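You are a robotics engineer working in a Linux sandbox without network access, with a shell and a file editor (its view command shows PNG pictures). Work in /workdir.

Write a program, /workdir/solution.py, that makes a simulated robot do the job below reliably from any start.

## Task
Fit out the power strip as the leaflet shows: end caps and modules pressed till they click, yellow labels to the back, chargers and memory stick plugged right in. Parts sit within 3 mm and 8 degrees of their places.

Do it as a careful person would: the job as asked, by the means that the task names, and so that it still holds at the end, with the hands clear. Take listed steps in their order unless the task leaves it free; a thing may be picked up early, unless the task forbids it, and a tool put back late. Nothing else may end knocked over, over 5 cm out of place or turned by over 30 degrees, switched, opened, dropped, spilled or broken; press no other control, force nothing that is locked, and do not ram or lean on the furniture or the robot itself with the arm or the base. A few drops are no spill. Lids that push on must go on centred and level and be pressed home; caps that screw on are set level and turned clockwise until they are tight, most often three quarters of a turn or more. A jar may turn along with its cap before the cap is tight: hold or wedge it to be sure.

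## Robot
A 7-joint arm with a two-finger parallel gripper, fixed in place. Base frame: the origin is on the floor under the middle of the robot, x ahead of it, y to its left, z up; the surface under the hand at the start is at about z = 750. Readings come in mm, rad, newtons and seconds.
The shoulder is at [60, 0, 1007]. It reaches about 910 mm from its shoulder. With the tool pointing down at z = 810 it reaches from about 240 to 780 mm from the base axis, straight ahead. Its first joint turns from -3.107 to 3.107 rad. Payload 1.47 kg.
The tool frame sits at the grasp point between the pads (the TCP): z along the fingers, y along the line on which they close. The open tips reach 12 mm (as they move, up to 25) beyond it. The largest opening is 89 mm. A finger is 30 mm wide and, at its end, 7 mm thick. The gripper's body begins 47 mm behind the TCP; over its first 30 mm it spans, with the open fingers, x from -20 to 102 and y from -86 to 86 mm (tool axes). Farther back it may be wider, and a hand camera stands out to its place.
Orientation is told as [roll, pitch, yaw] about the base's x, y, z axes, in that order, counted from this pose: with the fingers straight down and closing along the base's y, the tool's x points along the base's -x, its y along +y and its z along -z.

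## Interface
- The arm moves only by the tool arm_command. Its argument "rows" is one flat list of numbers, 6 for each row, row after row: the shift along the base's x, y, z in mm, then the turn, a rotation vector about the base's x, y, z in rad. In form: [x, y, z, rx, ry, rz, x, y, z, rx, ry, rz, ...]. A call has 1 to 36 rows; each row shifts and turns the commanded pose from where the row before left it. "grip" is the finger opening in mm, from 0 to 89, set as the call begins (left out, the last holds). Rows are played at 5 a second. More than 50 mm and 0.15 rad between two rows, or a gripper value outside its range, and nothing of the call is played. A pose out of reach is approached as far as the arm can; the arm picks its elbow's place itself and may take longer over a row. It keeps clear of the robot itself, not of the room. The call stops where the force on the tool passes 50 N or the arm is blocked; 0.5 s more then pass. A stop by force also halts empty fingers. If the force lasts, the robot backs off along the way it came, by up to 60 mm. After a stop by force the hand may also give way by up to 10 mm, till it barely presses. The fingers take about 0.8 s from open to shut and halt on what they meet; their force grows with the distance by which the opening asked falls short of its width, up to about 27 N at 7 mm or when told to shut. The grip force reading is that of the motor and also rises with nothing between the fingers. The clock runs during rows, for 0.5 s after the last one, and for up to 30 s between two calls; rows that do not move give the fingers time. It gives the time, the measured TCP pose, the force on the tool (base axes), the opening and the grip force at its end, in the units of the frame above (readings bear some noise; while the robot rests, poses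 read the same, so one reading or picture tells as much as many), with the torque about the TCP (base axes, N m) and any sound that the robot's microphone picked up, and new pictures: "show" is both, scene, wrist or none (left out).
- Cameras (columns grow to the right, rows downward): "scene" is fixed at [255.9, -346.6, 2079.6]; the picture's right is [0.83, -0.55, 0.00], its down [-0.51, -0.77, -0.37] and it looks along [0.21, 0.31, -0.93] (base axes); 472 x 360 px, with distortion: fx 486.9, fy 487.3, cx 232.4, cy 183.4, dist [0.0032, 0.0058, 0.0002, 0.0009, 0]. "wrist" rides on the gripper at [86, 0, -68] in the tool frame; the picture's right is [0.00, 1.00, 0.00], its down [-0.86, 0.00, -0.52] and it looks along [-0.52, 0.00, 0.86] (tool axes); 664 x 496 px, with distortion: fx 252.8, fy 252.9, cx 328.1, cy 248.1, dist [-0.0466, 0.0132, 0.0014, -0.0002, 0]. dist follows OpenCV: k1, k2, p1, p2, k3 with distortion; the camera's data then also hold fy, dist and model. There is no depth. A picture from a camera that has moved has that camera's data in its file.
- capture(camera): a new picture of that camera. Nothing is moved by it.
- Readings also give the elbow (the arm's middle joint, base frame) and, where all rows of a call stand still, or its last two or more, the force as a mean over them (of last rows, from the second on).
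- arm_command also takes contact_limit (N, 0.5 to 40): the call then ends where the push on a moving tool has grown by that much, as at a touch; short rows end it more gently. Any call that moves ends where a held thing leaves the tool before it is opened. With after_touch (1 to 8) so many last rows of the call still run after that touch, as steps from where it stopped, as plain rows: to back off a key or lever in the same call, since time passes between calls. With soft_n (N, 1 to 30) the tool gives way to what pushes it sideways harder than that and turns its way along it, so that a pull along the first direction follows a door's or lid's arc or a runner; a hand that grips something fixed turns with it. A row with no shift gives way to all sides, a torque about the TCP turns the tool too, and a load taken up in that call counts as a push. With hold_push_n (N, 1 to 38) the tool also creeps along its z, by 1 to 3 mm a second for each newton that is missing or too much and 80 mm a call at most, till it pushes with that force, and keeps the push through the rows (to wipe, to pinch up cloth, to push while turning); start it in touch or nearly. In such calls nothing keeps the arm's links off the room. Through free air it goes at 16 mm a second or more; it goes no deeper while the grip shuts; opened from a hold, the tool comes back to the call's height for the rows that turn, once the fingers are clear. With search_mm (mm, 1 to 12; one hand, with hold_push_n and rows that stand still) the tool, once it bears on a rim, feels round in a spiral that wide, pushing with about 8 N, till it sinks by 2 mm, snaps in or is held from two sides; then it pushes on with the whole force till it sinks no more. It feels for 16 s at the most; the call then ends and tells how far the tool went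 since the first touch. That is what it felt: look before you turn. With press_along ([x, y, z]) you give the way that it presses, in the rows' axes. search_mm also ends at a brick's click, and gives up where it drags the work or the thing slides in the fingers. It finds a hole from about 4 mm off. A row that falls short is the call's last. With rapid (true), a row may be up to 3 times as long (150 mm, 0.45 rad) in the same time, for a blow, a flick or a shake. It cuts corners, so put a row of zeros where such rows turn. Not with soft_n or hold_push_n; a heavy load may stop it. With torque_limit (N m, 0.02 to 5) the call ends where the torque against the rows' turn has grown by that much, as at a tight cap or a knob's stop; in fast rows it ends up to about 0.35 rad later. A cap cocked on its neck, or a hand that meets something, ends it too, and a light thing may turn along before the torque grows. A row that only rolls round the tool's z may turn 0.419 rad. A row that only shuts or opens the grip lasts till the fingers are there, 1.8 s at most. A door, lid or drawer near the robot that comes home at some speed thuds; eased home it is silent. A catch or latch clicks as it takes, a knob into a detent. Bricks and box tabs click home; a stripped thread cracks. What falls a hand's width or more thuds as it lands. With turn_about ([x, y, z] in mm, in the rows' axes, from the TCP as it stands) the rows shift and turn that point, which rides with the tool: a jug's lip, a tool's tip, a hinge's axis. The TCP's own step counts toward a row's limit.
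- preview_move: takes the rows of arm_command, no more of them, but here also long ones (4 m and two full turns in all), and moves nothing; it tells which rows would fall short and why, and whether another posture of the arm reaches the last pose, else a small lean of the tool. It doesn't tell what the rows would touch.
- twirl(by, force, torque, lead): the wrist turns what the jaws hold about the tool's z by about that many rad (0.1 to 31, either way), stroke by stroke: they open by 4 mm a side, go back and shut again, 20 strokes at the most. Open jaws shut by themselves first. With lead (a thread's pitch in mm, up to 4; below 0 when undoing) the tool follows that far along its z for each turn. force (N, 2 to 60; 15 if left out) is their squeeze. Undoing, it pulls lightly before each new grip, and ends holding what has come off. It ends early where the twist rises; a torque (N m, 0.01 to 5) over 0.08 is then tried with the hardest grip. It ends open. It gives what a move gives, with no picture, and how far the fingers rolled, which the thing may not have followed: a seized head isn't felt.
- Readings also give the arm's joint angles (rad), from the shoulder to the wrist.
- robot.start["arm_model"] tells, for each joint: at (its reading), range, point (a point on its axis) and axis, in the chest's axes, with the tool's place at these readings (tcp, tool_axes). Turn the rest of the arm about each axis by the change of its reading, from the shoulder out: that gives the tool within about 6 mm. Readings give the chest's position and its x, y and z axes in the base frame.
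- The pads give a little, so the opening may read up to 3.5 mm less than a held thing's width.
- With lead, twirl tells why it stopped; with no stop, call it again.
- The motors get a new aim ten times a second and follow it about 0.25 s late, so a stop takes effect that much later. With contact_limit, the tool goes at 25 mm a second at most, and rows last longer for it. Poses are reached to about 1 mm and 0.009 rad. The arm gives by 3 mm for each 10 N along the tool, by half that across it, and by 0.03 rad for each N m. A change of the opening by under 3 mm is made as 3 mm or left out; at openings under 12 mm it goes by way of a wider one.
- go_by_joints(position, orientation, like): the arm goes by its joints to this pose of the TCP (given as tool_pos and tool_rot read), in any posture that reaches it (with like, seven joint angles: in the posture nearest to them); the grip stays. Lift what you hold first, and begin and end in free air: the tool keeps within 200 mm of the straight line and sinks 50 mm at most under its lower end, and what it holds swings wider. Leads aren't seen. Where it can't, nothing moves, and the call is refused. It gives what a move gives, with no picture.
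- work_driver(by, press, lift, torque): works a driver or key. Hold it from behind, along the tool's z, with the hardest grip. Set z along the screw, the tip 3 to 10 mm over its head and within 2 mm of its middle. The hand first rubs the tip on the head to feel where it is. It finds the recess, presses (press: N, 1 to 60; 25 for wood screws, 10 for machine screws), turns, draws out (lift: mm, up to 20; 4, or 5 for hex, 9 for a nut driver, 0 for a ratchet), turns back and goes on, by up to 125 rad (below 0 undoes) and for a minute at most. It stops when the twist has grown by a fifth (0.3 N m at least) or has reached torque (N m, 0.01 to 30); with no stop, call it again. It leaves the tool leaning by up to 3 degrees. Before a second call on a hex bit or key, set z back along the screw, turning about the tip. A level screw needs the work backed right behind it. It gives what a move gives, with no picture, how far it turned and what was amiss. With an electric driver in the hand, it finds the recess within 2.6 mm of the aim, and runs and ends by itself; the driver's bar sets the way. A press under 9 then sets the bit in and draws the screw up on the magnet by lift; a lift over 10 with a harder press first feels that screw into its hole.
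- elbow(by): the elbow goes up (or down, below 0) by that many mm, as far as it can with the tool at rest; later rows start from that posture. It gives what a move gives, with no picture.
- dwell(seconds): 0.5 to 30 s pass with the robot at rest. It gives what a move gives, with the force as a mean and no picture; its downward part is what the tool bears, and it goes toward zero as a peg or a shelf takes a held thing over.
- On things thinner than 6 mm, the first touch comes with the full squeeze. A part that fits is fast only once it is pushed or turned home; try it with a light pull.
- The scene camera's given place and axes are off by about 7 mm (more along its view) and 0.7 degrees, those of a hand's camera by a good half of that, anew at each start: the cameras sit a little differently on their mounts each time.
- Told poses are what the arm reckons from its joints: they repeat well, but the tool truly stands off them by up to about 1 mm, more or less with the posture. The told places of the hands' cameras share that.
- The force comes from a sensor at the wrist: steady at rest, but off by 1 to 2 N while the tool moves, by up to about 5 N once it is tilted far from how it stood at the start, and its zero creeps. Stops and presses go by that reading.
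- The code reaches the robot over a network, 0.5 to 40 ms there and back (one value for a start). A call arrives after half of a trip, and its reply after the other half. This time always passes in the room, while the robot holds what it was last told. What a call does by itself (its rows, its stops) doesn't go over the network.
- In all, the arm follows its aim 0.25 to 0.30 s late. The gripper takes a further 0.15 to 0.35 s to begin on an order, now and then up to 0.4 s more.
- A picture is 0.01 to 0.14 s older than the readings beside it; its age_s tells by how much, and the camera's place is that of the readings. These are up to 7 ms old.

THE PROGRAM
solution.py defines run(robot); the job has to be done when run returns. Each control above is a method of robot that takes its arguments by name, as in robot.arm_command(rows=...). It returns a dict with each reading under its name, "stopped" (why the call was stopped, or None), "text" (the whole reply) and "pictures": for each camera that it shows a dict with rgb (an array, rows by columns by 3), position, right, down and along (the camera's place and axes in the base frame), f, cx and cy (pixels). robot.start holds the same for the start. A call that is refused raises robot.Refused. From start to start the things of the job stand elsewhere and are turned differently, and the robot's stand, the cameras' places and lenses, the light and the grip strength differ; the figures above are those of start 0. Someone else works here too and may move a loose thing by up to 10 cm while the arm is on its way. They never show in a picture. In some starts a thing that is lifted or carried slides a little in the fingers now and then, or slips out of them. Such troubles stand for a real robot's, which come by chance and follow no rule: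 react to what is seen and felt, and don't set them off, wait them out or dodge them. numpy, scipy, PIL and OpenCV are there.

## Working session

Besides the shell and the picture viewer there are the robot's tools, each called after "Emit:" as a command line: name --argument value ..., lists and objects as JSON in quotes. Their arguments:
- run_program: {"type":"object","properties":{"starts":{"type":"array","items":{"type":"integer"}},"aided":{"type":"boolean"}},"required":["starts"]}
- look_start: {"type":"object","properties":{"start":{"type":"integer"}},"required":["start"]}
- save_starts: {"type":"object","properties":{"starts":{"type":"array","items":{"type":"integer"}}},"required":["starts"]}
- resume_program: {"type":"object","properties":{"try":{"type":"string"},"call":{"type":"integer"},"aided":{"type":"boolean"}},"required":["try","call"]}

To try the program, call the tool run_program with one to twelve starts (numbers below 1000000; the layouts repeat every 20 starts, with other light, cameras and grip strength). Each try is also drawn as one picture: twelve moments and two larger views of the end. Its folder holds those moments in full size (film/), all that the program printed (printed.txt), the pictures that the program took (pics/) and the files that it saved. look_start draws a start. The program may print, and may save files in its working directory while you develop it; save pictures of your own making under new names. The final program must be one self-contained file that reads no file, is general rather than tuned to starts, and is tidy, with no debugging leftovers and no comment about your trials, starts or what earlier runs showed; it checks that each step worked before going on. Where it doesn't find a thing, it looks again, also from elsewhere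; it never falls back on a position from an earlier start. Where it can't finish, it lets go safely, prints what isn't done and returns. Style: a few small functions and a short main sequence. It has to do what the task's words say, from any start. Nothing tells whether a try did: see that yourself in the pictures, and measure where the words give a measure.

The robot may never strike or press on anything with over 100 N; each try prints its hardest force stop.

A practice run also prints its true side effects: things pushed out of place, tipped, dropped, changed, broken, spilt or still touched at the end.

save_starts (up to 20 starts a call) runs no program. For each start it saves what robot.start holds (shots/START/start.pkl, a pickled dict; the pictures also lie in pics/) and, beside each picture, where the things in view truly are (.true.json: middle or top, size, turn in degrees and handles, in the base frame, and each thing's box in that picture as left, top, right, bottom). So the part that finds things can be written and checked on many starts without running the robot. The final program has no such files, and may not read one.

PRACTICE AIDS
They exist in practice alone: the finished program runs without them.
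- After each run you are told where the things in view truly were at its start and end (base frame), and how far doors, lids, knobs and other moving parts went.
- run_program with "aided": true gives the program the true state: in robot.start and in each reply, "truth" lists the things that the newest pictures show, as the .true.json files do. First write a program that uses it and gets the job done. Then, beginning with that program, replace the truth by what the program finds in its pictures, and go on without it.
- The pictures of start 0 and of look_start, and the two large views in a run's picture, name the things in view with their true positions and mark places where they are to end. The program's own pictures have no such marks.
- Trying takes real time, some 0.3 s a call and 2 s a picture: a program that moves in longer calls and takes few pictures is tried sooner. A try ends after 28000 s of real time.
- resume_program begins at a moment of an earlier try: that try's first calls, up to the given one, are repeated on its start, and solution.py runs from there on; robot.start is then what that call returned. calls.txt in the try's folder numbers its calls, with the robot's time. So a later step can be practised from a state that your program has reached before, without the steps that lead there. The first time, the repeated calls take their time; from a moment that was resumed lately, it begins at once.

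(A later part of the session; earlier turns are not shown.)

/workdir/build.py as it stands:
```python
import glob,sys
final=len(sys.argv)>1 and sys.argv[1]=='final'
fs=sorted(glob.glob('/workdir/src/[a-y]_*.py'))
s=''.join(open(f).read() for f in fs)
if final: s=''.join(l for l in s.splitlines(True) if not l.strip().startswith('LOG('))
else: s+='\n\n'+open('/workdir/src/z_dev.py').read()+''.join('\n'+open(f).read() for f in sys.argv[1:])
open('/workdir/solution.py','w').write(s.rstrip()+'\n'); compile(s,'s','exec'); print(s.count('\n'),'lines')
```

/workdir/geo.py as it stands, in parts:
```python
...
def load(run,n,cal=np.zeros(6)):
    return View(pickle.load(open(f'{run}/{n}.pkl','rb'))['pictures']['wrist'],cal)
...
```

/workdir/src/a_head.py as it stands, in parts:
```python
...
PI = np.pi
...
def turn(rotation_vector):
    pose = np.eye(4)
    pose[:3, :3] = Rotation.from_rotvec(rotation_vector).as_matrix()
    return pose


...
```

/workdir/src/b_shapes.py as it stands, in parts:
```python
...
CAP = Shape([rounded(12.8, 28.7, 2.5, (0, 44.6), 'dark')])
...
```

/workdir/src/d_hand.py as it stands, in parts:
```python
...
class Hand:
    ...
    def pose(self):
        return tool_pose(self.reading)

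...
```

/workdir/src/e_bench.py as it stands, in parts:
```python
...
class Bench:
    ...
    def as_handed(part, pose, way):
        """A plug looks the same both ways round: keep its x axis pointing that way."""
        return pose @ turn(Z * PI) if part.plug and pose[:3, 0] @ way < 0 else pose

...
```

```bash
cd /workdir && grep '^@' runs/009_start13/log.txt | cut -c1-190
```

```text
@13 strip 0.97 [570.05   6.69 751.55]
@24 calibrated [569.75   8.88 750.73] [-0.88  0.5  -0.35  0.14 -0.29 -0.13] [0.95, 0.95, 0.93, 0.92, 0.95]
@24 found white socket module 0.88 at [635.4 235.5 773.7] yaw -96 tilt 0 ERR [ 0.4 -1.5  0.7] dyaw -0.2 ttilt 0
@24 found usb module 0.85 at [550.4 283.7 773.5] yaw -93 tilt 0 ERR [ 0.4 -1.3  0.5] dyaw -0.2 ttilt 0
@24 found video module 0.85 at [550.3 230.9 773.6] yaw -98 tilt 0 ERR [ 0.3 -1.1  0.6] dyaw -0.4 ttilt 0
@24 found white charger 0.83 at [ 603.6 -313.7  791.4] yaw -77 tilt 0 ERR [-1.4 -0.7  0.4] dyaw 1.4 ttilt 0
@24 found black charger 0.75 at [ 588.9 -245.1  791. ] yaw -79 tilt 0 ERR [-0.1 -0.1  0. ] dyaw -0.8 ttilt 0
@24 found left end cap 0.75 at [ 525.1 -361.9  774.8] yaw -67 tilt 0 ERR [-0.9 -0.9 -1.2] dyaw 0.7 ttilt 0
@24 found orange socket module 0.74 at [635.5 391.5 772.9] yaw -81 tilt 0 ERR [ 0.5 -1.5 -0.1] dyaw -0.2 ttilt 0
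@24 found switch module 0.74 at [635.4 313.6 774.1] yaw -86 tilt 0 ERR [ 0.4 -1.4  1.1] dyaw -0.1 ttilt 0
@24 found blank module 0.74 at [550.6 338.7 773.3] yaw -88 tilt 0 ERR [ 0.6 -1.3  0.3] dyaw 0.0 ttilt 0
@24 found right end cap 0.73 at [ 507.  -278.6  775. ] yaw 95 tilt 0 ERR [-1.  -0.6 -1. ] dyaw -179.5 ttilt 0
@24 found network module 0.7 at [550.7 394.3 772.5] yaw -85 tilt 0 ERR [ 0.7 -0.7 -0.5] dyaw 0.1 ttilt 0
@24 found memory stick 0.69 at [ 619.1 -383.9  791. ] yaw -79 tilt 0 ERR [-0.9 -0.9 -0. ] dyaw -1.4 ttilt 0
@27 close left end cap 0.87 at [ 525.1 -360.9  774. ] yaw 112 tilt 0 ERR [-0.9  0.1 -2. ] dyaw -179.9 ttilt 0
@27 grasp left end cap seat w 57 tcp [-5.8   0.   51.05] z [ 0.  0. -1.] x [-1.  0. -0.]
@35 held left end cap 0.82 at [570.9 140.8 831.7] yaw -90 tilt 1 ERR [-0.1 -1.2 -1.3] dyaw 179.9 ttilt 3 moved [1.46 0.17 4.78] [-0.01  1.05  0.  ]
@35 track strip 0.87 0.87 [-0.13  0.55  0.04] -0.02
@44 inserted left end cap True over seat -1.55 room 58.42
@48 check left end cap 0.81 [ 0.48 -0.09 -1.64] at [570.  139.8 779.4] yaw -90 tilt 0 ERR [-0.  -1.2 -1.6] dyaw 179.8 ttilt 0
@51 close right end cap 0.97 at [ 507.1 -278.2  774.3] yaw 95 tilt 0 ERR [-0.9 -0.2 -1.7] dyaw -179.5 ttilt 0
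@51 grasp right end cap seat w 57 tcp [ 6.2   0.   51.05] z [ 0.  0. -1.] x [-1.  0. -0.]
@59 held right end cap 0.96 at [ 568.9 -122.   837.6] yaw -90 tilt 1 ERR [-0.1 -1.  -1.4] dyaw -179.5 ttilt 0 moved [-0.49  0.22 -1.  ] [ 0.   -1.25 -0.03]
@59 track strip 0.89 0.89 [ 0.64 -0.97 -0.02] -0.04
@63 inserted right end cap True over seat -1.5 room 52.83
@67 check right end cap 0.67 [ 0.07  0.15 -1.48] at [ 569.8 -122.1  779.6] yaw -90 tilt 1 ERR [-0.2 -1.1 -1.4] dyaw 179.8 ttilt 0
@70 close switch module 0.74 at [635.7 313.4 774.7] yaw -86 tilt 0 ERR [ 0.7 -1.6  1.7] dyaw -0.5 ttilt 0
@70 grasp switch module seat w 45 tcp [ 0.1  0.  54.5] z [ 0.  0. -1.] x [-1.  0. -0.]
@77 held switch module 0.76 at [569.8 100.5 835.6] yaw -90 tilt 2 ERR [-0.2 -1.5  0.6] dyaw -0.2 ttilt 1 moved [1.05 0.28 0.37] [ 0.05  2.08 -0.02]
@77 track strip 0.84 0.84 [-0.57  0.65 -0.03] 0.01
@88 inserted switch module True over seat -0.97 room 23.05
@92 check switch module 0.61 [-0.02  0.27 -0.32] at [570.3 101.1 785. ] yaw -90 tilt 0 ERR [ 0.3 -0.9  1. ] dyaw -0.2 ttilt 0
@95 close white socket module 0.9 at [635.4 235.2 773. ] yaw -96 tilt 0 ERR [ 0.4 -1.8 -0. ] dyaw -0.3 ttilt 0
@95 grasp white socket module seat w 45 tcp [ 0.1  0.  54.5] z [ 0.  0. -1.] x [-1.  0. -0.]
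@102 held white socket module 0.68 at [570.1  56.7 834.9] yaw -90 tilt 0 ERR [ 0.1 -1.3 -0.1] dyaw -0.4 ttilt 1 moved [ 0.7   0.15 -0.51] [ 0.1  -0.1  -0.01]
@102 track strip 0.82 0.82 [-0.01 -0.01 -0.24] 0.02
@114 inserted white socket module True over seat -0.19 room 22.42
@118 check white socket module 0.63 [ 0.14  0.05 -0.67] at [569.9  55.5 783.3] yaw -90 tilt 0 ERR [-0.1 -1.5 -0.7] dyaw -0.1 ttilt 0
@121 close orange socket module 0.84 at [635.7 391.2 772.8] yaw -81 tilt 0 ERR [ 0.7 -1.8 -0.2] dyaw -0.4 ttilt 0
@121 grasp orange socket module seat w 45 tcp [ 3.1  0.  54.5] z [ 0.  0. -1.] x [-1.  0. -0.]
@128 held orange socket module 0.93 at [570.5   9.1 834.2] yaw -90 tilt 1 ERR [ 0.5 -0.9  0.2] dyaw -0.2 ttilt 0 moved [ 0.34  0.35 -0.84] [0.05 0.89 0.04]
@128 track strip 0.81 0.81 [ 0.23  0.03 -0.05] -0.03
@140 inserted orange socket module True over seat -0.49 room 23.23
@144 check orange socket module 0.57 [ 0.16  0.35 -0.2 ] at [570.2   9.8 783.7] yaw -90 tilt 0 ERR [ 0.2 -1.2 -0.3] dyaw -0.2 ttilt 0
@147 close usb module 0.9 at [550.6 283.  772.8] yaw -93 tilt 0 ERR [ 0.6 -2.  -0.2] dyaw -0.2 ttilt 0
@147 grasp usb module seat w 45 tcp [ 5.85  0.   54.5 ] z [ 0.  0. -1.] x [-1.  0. -0.]
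@154 held usb module 0.95 at [570.3 -24.8 834.5] yaw -90 tilt 2 ERR [ 0.3 -1.8 -0.5] dyaw -0.3 ttilt 0 moved [1.04 0.47 0.25] [ 0.06  1.9  -0.  ]
@154 track strip 0.78 0.78 [ 0.24 -0.15 -0.14] 0.01
@171 inserted usb module True over seat -1.19 room 23.5
@175 check usb module 0.47 [-0.49 -0.04  0.82] at [569.9 -24.  784.6] yaw -90 tilt 0 ERR [-0.1 -0.   0.6] dyaw -0.4 ttilt 1
@178 close network module 0.8 at [550.7 393.3 773.5] yaw -85 tilt 0 ERR [ 0.7 -1.7  0.5] dyaw -0.4 ttilt 0
@178 grasp network module seat w 45 tcp [ 5.85  0.   54.5 ] z [ 0.  0. -1.] x [-1.  0. -0.]
@185 held network module 0.8 at [570.5 -49.1 834.1] yaw -90 tilt 1 ERR [-0.5 -1.1  0.1] dyaw -0.0 ttilt 0 moved [0.32 0.25 0.29] [ 0.07  1.13 -0.03]
@185 track strip 0.77 0.77 [-0.14 -0.03 -0.03] -0.0
@202 inserted network module True over seat -0.29 room 24.41
@206 check network module 0.45 [-0.22  0.34  0.58] at [570.1 -47.7 784.3] yaw -90 tilt 0 ERR [ 0.1 -0.7  0.3] dyaw -0.5 ttilt 1
@209 close video module 0.88 at [550.5 230.5 773.5] yaw -98 tilt 0 ERR [ 0.5 -1.5  0.5] dyaw -0.5 ttilt 0
@209 grasp video module seat w 45 tcp [ 5.85  0.   54.5 ] z [ 0.  0. -1.] x [-1.  0. -0.]
@216 held video module 0.89 at [569.4 -72.  833.7] yaw -90 tilt 1 ERR [-0.6 -2.  -0.3] dyaw -0.1 ttilt 1 moved [0.14 0.25 0.47] [0.05 1.66 0.01]
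@216 track strip 0.77 0.77 [-0.04 -0.17 -0.05] -0.03
@235 inserted video module True over seat -0.35 room 24.35
@239 check video module 0.45 [-0.31  0.21  0.18] at [569.8 -71.  783.9] yaw -90 tilt 0 ERR [-0.2 -1.  -0.1] dyaw 0.1 ttilt 1
@242 close blank module 0.88 at [550.7 338.5 773.1] yaw -89 tilt 0 ERR [ 0.7 -1.5  0.1] dyaw -0.7 ttilt 0
@242 grasp blank module seat w 45 tcp [-0.15  0.   51.  ] z [ 0.  0. -1.] x [-1.  0. -0.]
@249 held blank module 0.72 at [569.9 -94.7 834.8] yaw -90 tilt 0 ERR [-0.1 -0.7 -0.2] dyaw -1.0 ttilt 1 moved [-0.    0.35 -0.18] [ 0.02 -0.55  0.01]
@249 track strip 0.75 0.75 [-0.01  0.33 -0.01] -0.01
@259 inserted blank module False over seat 12.84 room 8.4
@263 check blank module 0.49 [ 0.75  0.38 13.15] at [569.9 -94.8 796.8] yaw -90 tilt 0 ERR [-0.1 -0.8 -0.2] dyaw -0.1 ttilt 1
@276 pressed blank module True over seat 1.29
@279 check blank module 0.71 [ 0.44 -1.   -1.98] at [568.5 -94.5 781.7] yaw -90 tilt 0 ERR [-1.5 -0.5 -2.3] dyaw -0.0 ttilt 0
@282 close white charger 0.89 at [ 603.8 -314.1  791.9] yaw -78 tilt 0 ERR [-1.2 -1.1  0.9] dyaw 0.2 ttilt 0
@282 grasp white charger seat w 20 tcp [ 0.2 -0.  77.6] z [-0.  0. -1.] x [ 1. -0. -0.]
@290 held white charger 0.43 at [570.4  55.8 846.7] yaw -91 tilt 1 ERR [-0.6 -1.2  0.7] dyaw 0.4 ttilt 0 moved [0.47 0.05 1.22] [-0.01  0.9   0.  ]
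@290 track strip 0.79 0.79 [-0.24  0.36  0.12] 0.08
@305 inserted white charger True over seat 0.46 room 47.28
@309 check white charger 0.89 [ 0.1  -0.26 -0.63] at [569.5  56.  818.1] yaw -90 tilt 0 ERR [-0.5 -0.  -0.9] dyaw -0.0 ttilt 1
@312 close black charger 0.83 at [ 588.7 -246.   791.4] yaw -78 tilt 0 ERR [-0.3 -1.   0.4] dyaw 0.1 ttilt 0
@312 grasp black charger seat w 20 tcp [ 0.2 -0.  77.6] z [-0.  0. -1.] x [ 1. -0. -0.]
@320 held black charger 0.54 at [569.5  10.6 847.2] yaw -90 tilt 2 ERR [-0.5 -0.4 -0.8] dyaw -0.2 ttilt 0 moved [ 0.22 -0.02  0.68] [-0.01  1.67  0.  ]
@320 track strip 0.77 0.77 [ 0.   -0.02 -0.01] -0.02
@337 inserted black charger True over seat -0.47 room 44.47
@341 check black charger 0.81 [ 1.36  0.43 -0.35] at [569.8   9.1 818.3] yaw -90 tilt 1 ERR [-0.2 -0.9 -0.7] dyaw -0.3 ttilt 1
@344 close memory stick 0.82 at [ 619.3 -384.1  790.7] yaw -78 tilt 0 ERR [-0.7 -1.1 -0.3] dyaw 0.0 ttilt 0
@344 grasp memory stick seat w 18 tcp [ 3.1  -0.   54.51] z [-0.  0. -1.] x [ 1. -0. -0.]
@352 held memory stick 0.53 at [569.5 -25.  843.1] yaw -90 tilt 2 ERR [-0.5 -1.   0.1] dyaw -0.4 ttilt 1 moved [ 1.05 -0.   -1.21] [ 0.    1.99 -0.  ]
@352 track strip 0.81 0.81 [-0.08 -0.41 -0.02] 0.05
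@370 inserted memory stick True over seat -0.25 room 21.23
@374 check memory stick 0.82 [0.49 0.46 0.13] at [569.9 -24.9 818.8] yaw -90 tilt 0 ERR [-0.1 -0.9  0.8] dyaw -0.4 ttilt 1
```

View /workdir/runs/009_start13/film.png

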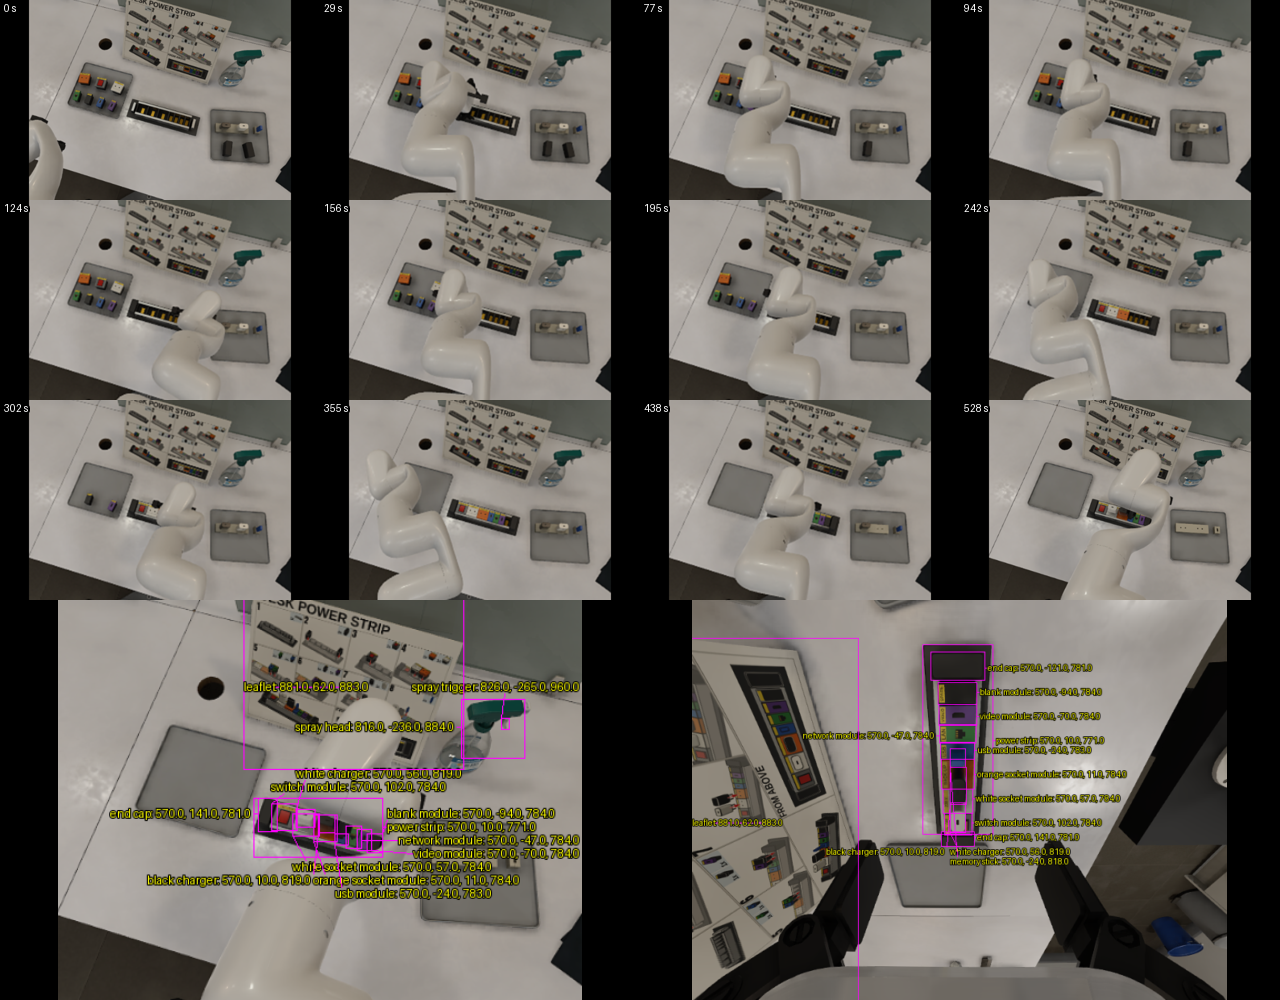

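```bash
cd /workdir && python - <<'E'
import json,glob
for s in range(20):
    T={}
    for f in glob.glob(f'shots/{s}/pics/*.true.json'):
        d=json.load(open(f))
        d=d if isinstance(d,list) else d.get('things',d)
        for t in d: T[(t['name'],tuple(t.get('centre',[])))]=t
    print(s,' '.join(f"{k[0][:9].replace(' ','_')}:{t['yaw']:.0f}{'/'+str(t['tilt']) if t.get('tilt',0)>5 else ''}" for k,t in sorted(T.items()) if any(w in k[0] for w in('cap','charger','stick','strip','video'))))
E
sed -n '/^@282/,/^@309/p' runs/009_start13/log.txt | cut -c1-170; sed -n '/^@352 track/,/^@374/p' runs/009_start13/log.txt | cut -c1-170
```

```text
0 black_cha:-90 end_cap:-80 end_cap:-97 memory_st:-90 power_str:-81 video_mod:-104/85 white_cha:-90
1 black_cha:-77 end_cap:-84 end_cap:-67 memory_st:-77 power_str:-90 video_mod:17/85 white_cha:-77
2 black_cha:-102 end_cap:-92 end_cap:-109 memory_st:-102 power_str:-90 video_mod:82/85 white_cha:-102
3 black_cha:-94 end_cap:-84 end_cap:-101 memory_st:-94 power_str:-90 video_mod:-101/85 white_cha:-94
4 black_cha:-99 end_cap:-89 end_cap:-106 memory_st:-99 power_str:-74 video_mod:27/85 white_cha:-99
5 black_cha:-84 end_cap:-91 end_cap:-74 memory_st:-84 power_str:-90 video_mod:-75/85 white_cha:-84
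6 black_cha:-92 end_cap:-82 end_cap:-99 memory_st:-92 power_str:-90 video_mod:83/85 white_cha:-92
7 black_cha:-97 end_cap:-87 end_cap:-104 memory_st:-97 power_str:-90 video_mod:150/85 white_cha:-97
8 black_cha:-90 end_cap:-80 end_cap:-97 memory_st:-90 power_str:47 video_mod:161/85 white_cha:-90
9 black_cha:-102 end_cap:-92 end_cap:-109 memory_st:-102 power_str:-99 video_mod:0/85 white_cha:-102
10 black_cha:-106 end_cap:-96 end_cap:-113 memory_st:-106 power_str:-90 video_mod:-62/85 white_cha:-106
11 black_cha:-94 end_cap:-84 end_cap:-101 memory_st:-94 power_str:101 video_mod:-174/85 white_cha:-94
12 black_cha:-87 end_cap:-94 end_cap:-77 memory_st:-87 power_str:-109 video_mod:89/85 white_cha:-87
13 black_cha:-78 end_cap:-85 end_cap:-68 memory_st:-78 power_str:-90 video_mod:-98 white_cha:-78
14 black_cha:-84 end_cap:-91 end_cap:-74 memory_st:-84 power_str:-90 video_mod:160/85 white_cha:-84
15 black_cha:-77 end_cap:-84 end_cap:-67 memory_st:-77 power_str:-112 video_mod:44/85 white_cha:-77
16 black_cha:-97 end_cap:-87 end_cap:-104 memory_st:-97 power_str:-90 video_mod:5/85 white_cha:-97
17 black_cha:-79 end_cap:-86 end_cap:-69 memory_st:-79 power_str:-90 video_mod:154/85 white_cha:-79
18 black_cha:-94 end_cap:-84 end_cap:-101 memory_st:-94 power_str:-90 video_mod:-97 white_cha:-94
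19 black_cha:-101 end_cap:-91 end_cap:-108 memory_st:-101 power_str:-90 video_mod:-52/85 white_cha:-101
@282 close white charger 0.89 at [ 603.8 -314.1  791.9] yaw -78 tilt 0 ERR [-1.2 -1.1  0.9] dyaw 0.2 ttilt 0
@282 grasp white charger seat w 20 tcp [ 0.2 -0.  77.6] z [-0.  0. -1.] x [ 1. -0. -0.]
   #283 p[604.1, -314.6, 885.0] r[0.0, 0.002, 1.786] F[0.3, 0.9, 0.6] op 29.7 {'grip': 30.0} 
   #284 p[603.8, -314.1, 834.6] r[0.002, 0.002, 1.786] F[0.5, 0.7, 0.7] op 29.7 {'contact_limit': 5} 
   #285 p[603.7, -314.1, 834.7] r[0.002, 0.002, 1.786] F[0.4, 0.6, 0.8] op 20.0 {'grip': 0.0} 
   #286 p[603.4, -314.0, 860.3] r[0.0, 0.002, 1.786] F[0.1, 0.5, 0.3] op 20.0 {'contact_limit': 25} 
   #287 p[603.6, -314.1, 913.0] r[0.0, 0.002, 1.786] F[0.5, 0.4, 0.4] op 20.0  
   #288 p[570.0, 56.1, 912.6] r[0.002, -0.002, 1.569] F[0.7, 0.2, 0.5] op 20.0  
   #289 p[570.5, 55.7, 890.7] r[0.002, -0.002, 1.56] F[0.4, 0.9, 0.4] op 20.0 {'contact_limit': 8} 
@290 held white charger 0.43 at [570.4  55.8 846.7] yaw -91 tilt 1 ERR [-0.6 -1.2  0.7] dyaw 0.4 ttilt 0 moved [0.47 0.05 1.22] [-0.01  0.9   0.  ]
@290 track strip 0.79 0.79 [-0.24  0.36  0.12] 0.08
   #291 p[569.5, 55.0, 890.8] r[-0.005, -0.012, 1.569] F[0.8, 0.4, 0.2] op 20.0 {'contact_limit': 8} 
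   #292 p[569.9, 55.3, 886.3] r[-0.003, -0.021, 1.569] F[0.5, 0.6, 0.6] op 20.0 {'contact_limit': 8} 
   #293 p[570.0, 54.6, 876.1] r[0.002, -0.015, 1.567] F[-0.3, -0.2, 1.4] op 20.0 {'contact_limit': 5} ['stopped in row 2: TOUCH']
   #294 p[569.8, 54.5, 873.4] r[0.0, -0.017, 1.567] F[0.7, 0.3, -4.1] op 20.0 {'contact_limit': 5} ['stopped in row 1: TOUCH']
   #295 p[570.0, 54.5, 873.5] r[0.002, -0.017, 1.567] F[-0.8, 0.3, 2.1] op 20.0  
   #296 p[569.8, 54.4, 871.2] r[0.002, -0.017, 1.567] F[-1.3, 0.1, 4.1] op 20.0  
   #297 p[570.0, 54.5, 869.6] r[0.001, -0.018, 1.569] F[-2.4, -0.1, 6.1] op 20.0  
   #298 p[570.2, 54.5, 868.8] r[0.003, -0.018, 1.569] F[-3.9, -0.2, 9.7] op 20.0  
   #299 p[570.1, 54.2, 867.9] r[0.001, -0.018, 1.569] F[-4.1, -0.1, 12.6] op 20.0  
   #300 p[570.2, 54.5, 864.8] r[0.0, -0.019, 1.569] F[-3.6, 0.0, 12.5] op 20.0  
   #301 p[570.4, 54.6, 863.4] r[0.0, -0.016, 1.567] F[-4.4, -0.8, 14.6] op 20.0  ['heard: snap']
   #302 p[569.7, 54.6, 863.2] r[-0.007, -0.016, 1.569] F[2.0, 1.2, 3.4] op 20.0  
   #303 p[569.7, 54.6, 863.2] r[-0.007, -0.016, 1.569] F[3.0, 1.2, 0.5] op 20.0  
   #304 p[569.7, 54.6, 863.2] r[-0.007, -0.016, 1.569] F[3.0, 1.3, 0.5] op 20.0  
   #305 p[569.7, 54.6, 863.2] r[-0.007, -0.016, 1.569] F[3.0, 1.2, 0.4] op 20.0  
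@305 inserted white charger True over seat 0.46 room 47.28
   #306 p[568.9, 54.6, 864.0] r[0.002, -0.014, 1.569] F[0.1, 0.5, 0.6] op 29.9 {'grip': 30.0} 
   #307 p[568.8, 54.3, 908.6] r[0.0, -0.014, 1.569] F[0.4, 0.4, 0.5] op 29.9  
   #308 p[568.8, 54.3, 908.5] r[0.0, -0.014, 1.569] F[0.4, 0.3, 0.5] op 88.8 {'grip': 89.0} 
@309 check white charger 0.89 [ 0.1  -0.26 -0.63] at [569.5  56.  818.1] yaw -90 tilt 0 ERR [-0.5 -0.  -0.9] dyaw -0.0 ttilt 1
@352 track strip 0.81 0.81 [-0.08 -0.41 -0.02] 0.05
   #353 p[569.7, -27.7, 866.0] r[0.002, -0.035, 1.573] F[0.3, 0.4, 0.5] op 17.9 {'contact_limit': 8} 
   #354 p[569.9, -28.2, 859.7] r[-0.007, -0.037, 1.564] F[0.3, 0.6, 0.1] op 17.9 {'contact_limit': 8} 
   #355 p[568.8, -28.2, 861.0] r[0.002, -0.033, 1.573] F[0.4, 0.5, 0.4] op 17.9 {'contact_limit': 8} 
   #356 p[569.8, -27.9, 859.8] r[0.001, -0.033, 1.564] F[0.7, 0.3, 0.7] op 17.9 {'contact_limit': 8} 
   #357 p[570.3, -28.2, 853.8] r[0.001, -0.033, 1.564] F[0.2, 0.6, 1.4] op 17.9 {'contact_limit': 5} ['stopped in row 2: TOUCH']
   #358 p[570.4, -28.2, 853.5] r[0.001, -0.035, 1.564] F[-1.6, 0.8, 5.8] op 17.9  
   #359 p[570.8, -28.7, 850.5] r[0.003, -0.035, 1.564] F[-1.7, 0.8, 5.8] op 17.9  
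   #360 p[570.8, -28.6, 850.2] r[0.004, -0.033, 1.564] F[-3.7, -0.1, 10.6] op 17.9  
   #361 p[570.0, -28.4, 850.2] r[-0.002, -0.031, 1.564] F[2.4, -1.0, 0.6] op 17.9  
   #362 p[570.1, -28.5, 850.1] r[0.0, -0.033, 1.564] F[1.3, 0.1, 1.0] op 17.9 {'contact_limit': 5} ['stopped in row 1: TOUCH']
   #363 p[570.5, -28.5, 850.1] r[0.002, -0.033, 1.566] F[-1.0, 0.4, 6.1] op 17.9  
   #364 p[570.5, -28.5, 850.2] r[0.001, -0.033, 1.564] F[-3.2, -0.6, 11.2] op 17.9  
   #365 p[570.6, -28.6, 849.0] r[0.0, -0.035, 1.564] F[-3.9, -0.1, 14.5] op 17.9  
   #366 p[570.6, -28.6, 848.2] r[0.0, -0.035, 1.564] F[-6.0, -0.1, 18.2] op 17.9  
   #367 p[570.2, -28.5, 844.0] r[-0.002, -0.033, 1.564] F[-4.2, 0.2, 15.1] op 17.9  ['heard: snap']
   #368 p[569.9, -28.4, 844.2] r[-0.007, -0.031, 1.564] F[3.6, -0.3, 0.4] op 17.9  
   #369 p[569.9, -28.4, 844.2] r[-0.007, -0.031, 1.564] F[3.7, -0.3, 0.5] op 17.9  
   #370 p[570.0, -28.3, 844.2] r[-0.003, -0.031, 1.564] F[2.3, -0.6, 1.3] op 17.9  
@370 inserted memory stick True over seat -0.25 room 21.23
   #371 p[568.7, -28.5, 843.3] r[0.003, -0.035, 1.564] F[-0.1, 0.8, 0.6] op 28.1 {'grip': 27.9} 
   #372 p[568.9, -28.8, 888.2] r[0.002, -0.033, 1.564] F[0.2, 1.0, 0.5] op 28.1  
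   #373 p[569.0, -28.8, 888.1] r[0.003, -0.035, 1.564] F[0.2, 0.9, 0.5] op 88.8 {'grip': 89.0} 
@374 check memory stick 0.82 [0.49 0.46 0.13] at [569.9 -24.9 818.8] yaw -90 tilt 0 ERR [-0.1 -0.9  0.8] dyaw -0.4 ttilt 1
```

```bash
cd /workdir && python - <<'E'
import re
p='src/e_bench.py'; s=open(p).read()
s=s.replace('''        """A plug looks the same both ways round: keep its x axis pointing that way."""
        return pose @ turn(Z * PI) if part.plug and pose[:3, 0] @ way < 0 else pose''','''        """Plugs and caps look the same both ways round: keep their x axis pointing that way."""
        return pose @ turn(Z * PI) if (part.plug or part.shape is CAP) and pose[:3, 0] @ way < 0 else pose''')
open(p,'w').write(s)
E
python build.py
```

```text
1144 lines
```

Emit:
run_program --starts '[0,1,4,8]' --aided true

```text
start 0: the program ran to its end; ended at 1863 s after 1046 calls; force stops 0; side effects: none; picture: runs/010_start0/film.png
truly, at the start (base frame, mm): power strip middle [586.0, 2.0, 771.0], turned -81.0 degrees; end cap middle [566.0, -240.0, 776.0], turned -97.0 degrees; end cap middle [566.0, -325.0, 776.0], turned -80.0 degrees; switch module middle [619.0, 327.0, 773.0], turned -80.0 degrees; white socket module middle [627.0, 249.0, 773.0], turned -90.0 degrees; orange socket module middle [610.0, 404.0, 773.0], turned -75.0 degrees; usb module middle [538.0, 288.0, 773.0], turned -87.0 degrees; network module middle [526.0, 397.0, 773.0], turned -79.0 degrees; video module middle [562.0, 229.0, 764.0], turned -104.0 degrees; blank module middle [532.0, 343.0, 773.0], turned -82.0 degrees; white charger middle [653.0, -295.0, 791.0], turned -90.0 degrees; black charger middle [653.0, -225.0, 791.0], turned -90.0 degrees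; memory stick middle [653.0, -367.0, 791.0], turned -90.0 degrees; parts tray middle [599.0, 325.0, 755.0], turned -84.0 degrees; leaflet middle [861.0, 98.0, 883.0], turned -83.0 degrees; spray head middle [816.0, -236.0, 884.0], turned -71.0 degrees
truly, at the end (base frame, mm): power strip middle [577.0, -2.0, 771.0], turned -78.0 degrees; end cap middle [549.0, 126.0, 781.0], turned -78.0 degrees; end cap middle [605.0, -130.0, 781.0], turned -78.0 degrees; switch module middle [557.0, 89.0, 784.0], turned -78.0 degrees; white socket module middle [567.0, 44.0, 784.0], turned -78.0 degrees; orange socket module middle [577.0, -1.0, 784.0], turned -78.0 degrees; usb module middle [584.0, -35.0, 785.0], turned -78.0 degrees; network module middle [589.0, -57.0, 785.0], turned -78.0 degrees; video module middle [594.0, -80.0, 784.0], turned -78.0 degrees; blank module middle [599.0, -103.0, 783.0], turned -78.0 degrees; white charger middle [567.0, 44.0, 819.0], turned -78.0 degrees; black charger middle [576.0, -1.0, 819.0], turned -78.0 degrees; memory stick middle [657.0, -425.0, 763.0], turned 90.0 degrees; parts tray middle [629.0, -296.0, 763.0], turned -90.0 degrees; cloth middle [571.0, -686.0, 752.0], its own corners [[440.0, -490.0, 751.0], [490.0, -504.0, 751.0], [794.0, -711.0, 751.0], [781.0, -628.0, 751.0]], 54% lying open; spray head middle [816.0, -236.0, 884.0], turned -71.0 degrees
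truly, parts that move: spray trigger turns from 0 (shut) to 19 (open) degrees: -0 at the start, -0 to -0 on the way, -0 at the end; spray nozzle turns from 0 (shut) to 90 (open) degrees: 0 at the start, 0 to 0 on the way, 0 at the end
p: stopped in row 3: it sank and bears again, or is held from two sides; the commanded pose is now the measured one; looking again
left end cap: stopped in row 3: it sank and bears again, or is held from two sides; the commanded pose is now the measured one; looking again
left end cap: stopped in row 3: it sank and bears again, or is held from two sides; the commanded pose is now the measured one; looking again
left end cap: stopped in row 3: it sank and bears again, or is held from two sides; the commanded pose is now the measured one; looking again
left end cap: stopped in row 3: it sank and bears again, or is held from two sides; the commanded pose is now the measured one; looking again
left end cap: stopped in row 3: it sank and bears again, or is held from two sides; the commanded pose is now the measured one; looking again
solution.py:432: RuntimeWarning: invalid value encountered in scalar divide
  return edges * colours * ramp(seen.sum() / facing.sum(), 0.1, 0.4)
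left end cap: stopped in row 3: it sank and bears again, or is held from two sides; the commanded pose is now the measured one; looking again
left end cap: stopped in row 3: it sank and bears again, or is held from two sides; the commanded pose is now the measured one; looking again
left end cap: stopped in row 3: it sank and bears again, or is held from two sides; the commanded pose is now the measured one; looking again
orange socket module: the orange socket module can't be found; looking again
memory stick: stopped in row 3: it sank and bears again, or is held from two sides; the commanded pose is now the measured one; looking again
memory stick: there is no way to take hold of the memory stick; looking again
memory stick: the memory stick can't be found; looking again
memory stick: there is no way to take hold of the memory stick; looking again
memory stick: there is no way to take hold of the memory stick; looking again
memory stick: the memory stick can't be found; looking again
memory stick: there is no way to take hold of the memory stick; looking again
memory stick: there is no way to take hold of the memory stick; looking again
memory stick: the memory stick can't be found; looking again
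memory stick: there is no way to take hold of the memory stick; looking again
memory stick: there is no way to take hold of the memory stick; looking again
memory stick: the memory stick can't be found; looking again
Stopped: the memory stick is not home after many tries. Not done: memory stick

start 1: the program ran to its end; ended at 802 s after 533 calls; force stops 0; side effects: none; picture: runs/010_start1/film.png
truly, at the start (base frame, mm): power strip middle [620.0, 60.0, 771.0], turned -90.0 degrees; end cap middle [585.0, -225.0, 776.0], turned -84.0 degrees; end cap middle [604.0, -308.0, 776.0], turned -67.0 degrees; switch module middle [685.0, 365.0, 773.0], turned -86.0 degrees; white socket module middle [685.0, 287.0, 773.0], turned -96.0 degrees; orange socket module middle [685.0, 443.0, 773.0], turned -81.0 degrees; usb module middle [600.0, 335.0, 773.0], turned -93.0 degrees; network module middle [600.0, 445.0, 773.0], turned -85.0 degrees; video module middle [526.0, 155.0, 760.0], turned 17.0 degrees; blank module middle [600.0, 390.0, 773.0], turned -88.0 degrees; white charger middle [682.0, -259.0, 791.0], turned -77.0 degrees; black charger middle [667.0, -191.0, 791.0], turned -77.0 degrees; memory stick middle [699.0, -329.0, 791.0], turned -77.0 degrees; parts tray middle [658.0, -265.0, 763.0], turned -77.0 degrees; spray head middle [866.0, -186.0, 884.0], turned -71.0 degrees; spray trigger middle [876.0, -215.0, 960.0], turned to -0.0 degrees (shut 0.0, open 19.0)
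truly, at the end (base frame, mm): power strip middle [619.0, 60.0, 771.0], turned -91.0 degrees; end cap middle [620.0, 191.0, 781.0], turned -91.0 degrees; end cap middle [617.0, -71.0, 781.0], turned -91.0 degrees; switch module middle [620.0, 152.0, 784.0], turned -91.0 degrees; white socket module middle [619.0, 106.0, 784.0], turned -91.0 degrees; orange socket module middle [619.0, 61.0, 784.0], turned -91.0 degrees; usb module middle [618.0, 26.0, 784.0], turned -91.0 degrees; network module middle [618.0, 3.0, 784.0], turned -91.0 degrees; video module middle [404.0, 236.0, 760.0], turned 35.0 degrees; blank module middle [600.0, 390.0, 773.0], turned -88.0 degrees; white charger middle [682.0, -259.0, 791.0], turned -77.0 degrees; black charger middle [667.0, -191.0, 791.0], turned -77.0 degrees; memory stick middle [699.0, -329.0, 791.0], turned -77.0 degrees; parts tray middle [658.0, -265.0, 763.0], turned -77.0 degrees; cloth middle [621.0, -636.0, 752.0], its own corners [[490.0, -440.0, 751.0], [540.0, -454.0, 751.0], [844.0, -661.0, 751.0], [831.0, -578.0, 751.0]], 54% lying open
truly, parts that move: spray trigger turns from 0 (shut) to 19 (open) degrees: -0 at the start, -0 to -0 on the way, -0 at the end; spray nozzle turns from 0 (shut) to 90 (open) degrees: 0 at the start, 0 to 0 on the way, 0 at the end
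right end cap: stopped in row 3: it sank and bears again, or is held from two sides; the commanded pose is now the measured one; looking again
solution.py:432: RuntimeWarning: invalid value encountered in scalar divide
  return edges * colours * ramp(seen.sum() / facing.sum(), 0.1, 0.4)
switch module: the switch module can't be found; looking again
video module: the video module is not where it was; looking again
video module: the video module is not where it was; looking again
video module: the video module is not where it was; looking again
Stopped: the strip can't be found. Not done: video module, blank module, white charger, black charger, memory stick

start 4: the program ran to its end; ended at 1553 s after 794 calls; force stops 0; side effects: none; picture: runs/010_start4/film.png
truly, at the start (base frame, mm): power strip middle [545.0, -51.0, 771.0], turned -74.0 degrees; end cap middle [497.0, -318.0, 776.0], turned -106.0 degrees; end cap middle [483.0, -402.0, 776.0], turned -89.0 degrees; switch module middle [585.0, 265.0, 773.0], turned -86.0 degrees; white socket module middle [585.0, 187.0, 773.0], turned -96.0 degrees; orange socket module middle [585.0, 343.0, 773.0], turned -81.0 degrees; usb module middle [500.0, 235.0, 773.0], turned -93.0 degrees; network module middle [500.0, 345.0, 773.0], turned -85.0 degrees; video module middle [425.0, 159.0, 760.0], turned 27.0 degrees; blank module middle [500.0, 290.0, 773.0], turned -88.0 degrees; white charger middle [574.0, -386.0, 791.0], turned -99.0 degrees; black charger middle [585.0, -317.0, 791.0], turned -99.0 degrees; memory stick middle [562.0, -458.0, 791.0], turned -99.0 degrees; parts tray middle [565.0, 265.0, 755.0], turned -90.0 degrees
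truly, at the end (base frame, mm): power strip middle [540.0, -53.0, 771.0], turned -72.0 degrees; end cap middle [499.0, 72.0, 781.0], turned -72.0 degrees; end cap middle [412.0, -150.0, 772.0], turned -170.0 degrees; switch module middle [585.0, 265.0, 773.0], turned -86.0 degrees; white socket module middle [585.0, 187.0, 773.0], turned -96.0 degrees; orange socket module middle [585.0, 343.0, 773.0], turned -81.0 degrees; usb module middle [500.0, 235.0, 773.0], turned -93.0 degrees; network module middle [500.0, 345.0, 773.0], turned -85.0 degrees; video module middle [425.0, 159.0, 760.0], turned 27.0 degrees; blank module middle [500.0, 290.0, 773.0], turned -88.0 degrees; white charger middle [574.0, -387.0, 791.0], turned -99.0 degrees; black charger middle [585.0, -318.0, 791.0], turned -99.0 degrees; memory stick middle [562.0, -458.0, 791.0], turned -99.0 degrees; parts tray middle [549.0, -383.0, 763.0], turned -99.0 degrees; spray head middle [766.0, -286.0, 884.0], turned -71.0 degrees; spray trigger middle [776.0, -315.0, 960.0], turned to -0.0 degrees (shut 0.0, open 19.0)
truly, parts that move: spray trigger turns from 0 (shut) to 19 (open) degrees: -0 at the start, -0 to -0 on the way, -0 at the end; spray nozzle turns from 0 (shut) to 90 (open) degrees: 0 at the start, 0 to 0 on the way, 0 at the end
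left end cap: stopped in row 3: it sank and bears again, or is held from two sides; the commanded pose is now the measured one; looking again
solution.py:432: RuntimeWarning: invalid value encountered in scalar divide
  return edges * colours * ramp(seen.sum() / facing.sum(), 0.1, 0.4)
left end cap: stopped in row 3: it sank and bears again, or is held from two sides; the commanded pose is now the measured one; looking again
left end cap: stopped in row 3: it sank and bears again, or is held from two sides; the commanded pose is now the measured one; looking again
left end cap: stopped in row 3: it sank and bears again, or is held from two sides; the commanded pose is now the measured one; looking again
left end cap: stopped in row 3: it sank and bears again, or is held from two sides; the commanded pose is now the measured one; looking again
left end cap: stopped in row 3: it sank and bears again, or is held from two sides; the commanded pose is now the measured one; looking again
left end cap: stopped in row 12: the held thing left the tool; the commanded pose is now the measured one; looking again
right end cap: the right end cap won't go in; looking again
right end cap: the right end cap is not where it was; looking again
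right end cap: the right end cap won't go in; looking again
right end cap: the right end cap won't go in; looking again
Stopped: the right end cap is not home after many tries. Not done: right end cap, switch module, white socket module, orange socket module, usb module, network module, video module, blank module, white charger, black charger, memory stick

start 8: the program ran to its end; ended at 373 s after 246 calls; force stops 0; side effects: none; picture: runs/010_start8/film.png
truly, at the start (base frame, mm): power strip middle [584.0, 39.0, 771.0], turned 47.0 degrees; end cap middle [524.0, -211.0, 776.0], turned -97.0 degrees; end cap middle [524.0, -296.0, 776.0], turned -80.0 degrees; switch module middle [635.0, 365.0, 773.0], turned -86.0 degrees; white socket module middle [635.0, 287.0, 773.0], turned -96.0 degrees; orange socket module middle [635.0, 443.0, 773.0], turned -81.0 degrees; usb module middle [550.0, 335.0, 773.0], turned -93.0 degrees; network module middle [550.0, 445.0, 773.0], turned -85.0 degrees; video module middle [446.0, 255.0, 760.0], turned 161.0 degrees; blank module middle [550.0, 390.0, 773.0], turned -88.0 degrees; white charger middle [611.0, -266.0, 791.0], turned -90.0 degrees; black charger middle [611.0, -196.0, 791.0], turned -90.0 degrees; memory stick middle [611.0, -338.0, 791.0], turned -90.0 degrees; parts tray middle [586.0, -266.0, 763.0], turned -90.0 degrees; spray head middle [816.0, -186.0, 884.0], turned -71.0 degrees; spray trigger middle [826.0, -215.0, 960.0], turned to -0.0 degrees (shut 0.0, open 19.0)
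truly, at the end (base frame, mm): power strip middle [584.0, 39.0, 771.0], turned 47.0 degrees; end cap middle [408.0, -237.0, 772.0], turned 146.0 degrees; end cap middle [524.0, -296.0, 776.0], turned -80.0 degrees; switch module middle [635.0, 365.0, 773.0], turned -86.0 degrees; white socket module middle [635.0, 287.0, 773.0], turned -96.0 degrees; orange socket module middle [635.0, 443.0, 773.0], turned -81.0 degrees; usb module middle [550.0, 335.0, 773.0], turned -93.0 degrees; network module middle [550.0, 445.0, 773.0], turned -85.0 degrees; video module middle [446.0, 255.0, 760.0], turned 161.0 degrees; blank module middle [550.0, 390.0, 773.0], turned -88.0 degrees; white charger middle [611.0, -266.0, 791.0], turned -90.0 degrees; black charger middle [611.0, -196.0, 791.0], turned -90.0 degrees; memory stick middle [611.0, -338.0, 791.0], turned -90.0 degrees; parts tray middle [586.0, -266.0, 763.0], turned -90.0 degrees; spray head middle [816.0, -186.0, 884.0], turned -71.0 degrees; spray bottle middle [814.0, -181.0, 850.0], turned -71.0 degrees
truly, parts that move: spray trigger turns from 0 (shut) to 19 (open) degrees: -0 at the start, -0 to -0 on the way, -0 at the end
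Stopped: the left end cap is not home after many tries. Not done: left end cap, right end cap, switch module, white socket module, orange socket module, usb module, network module, video module, blank module, white charger, black charger, memory stick
```

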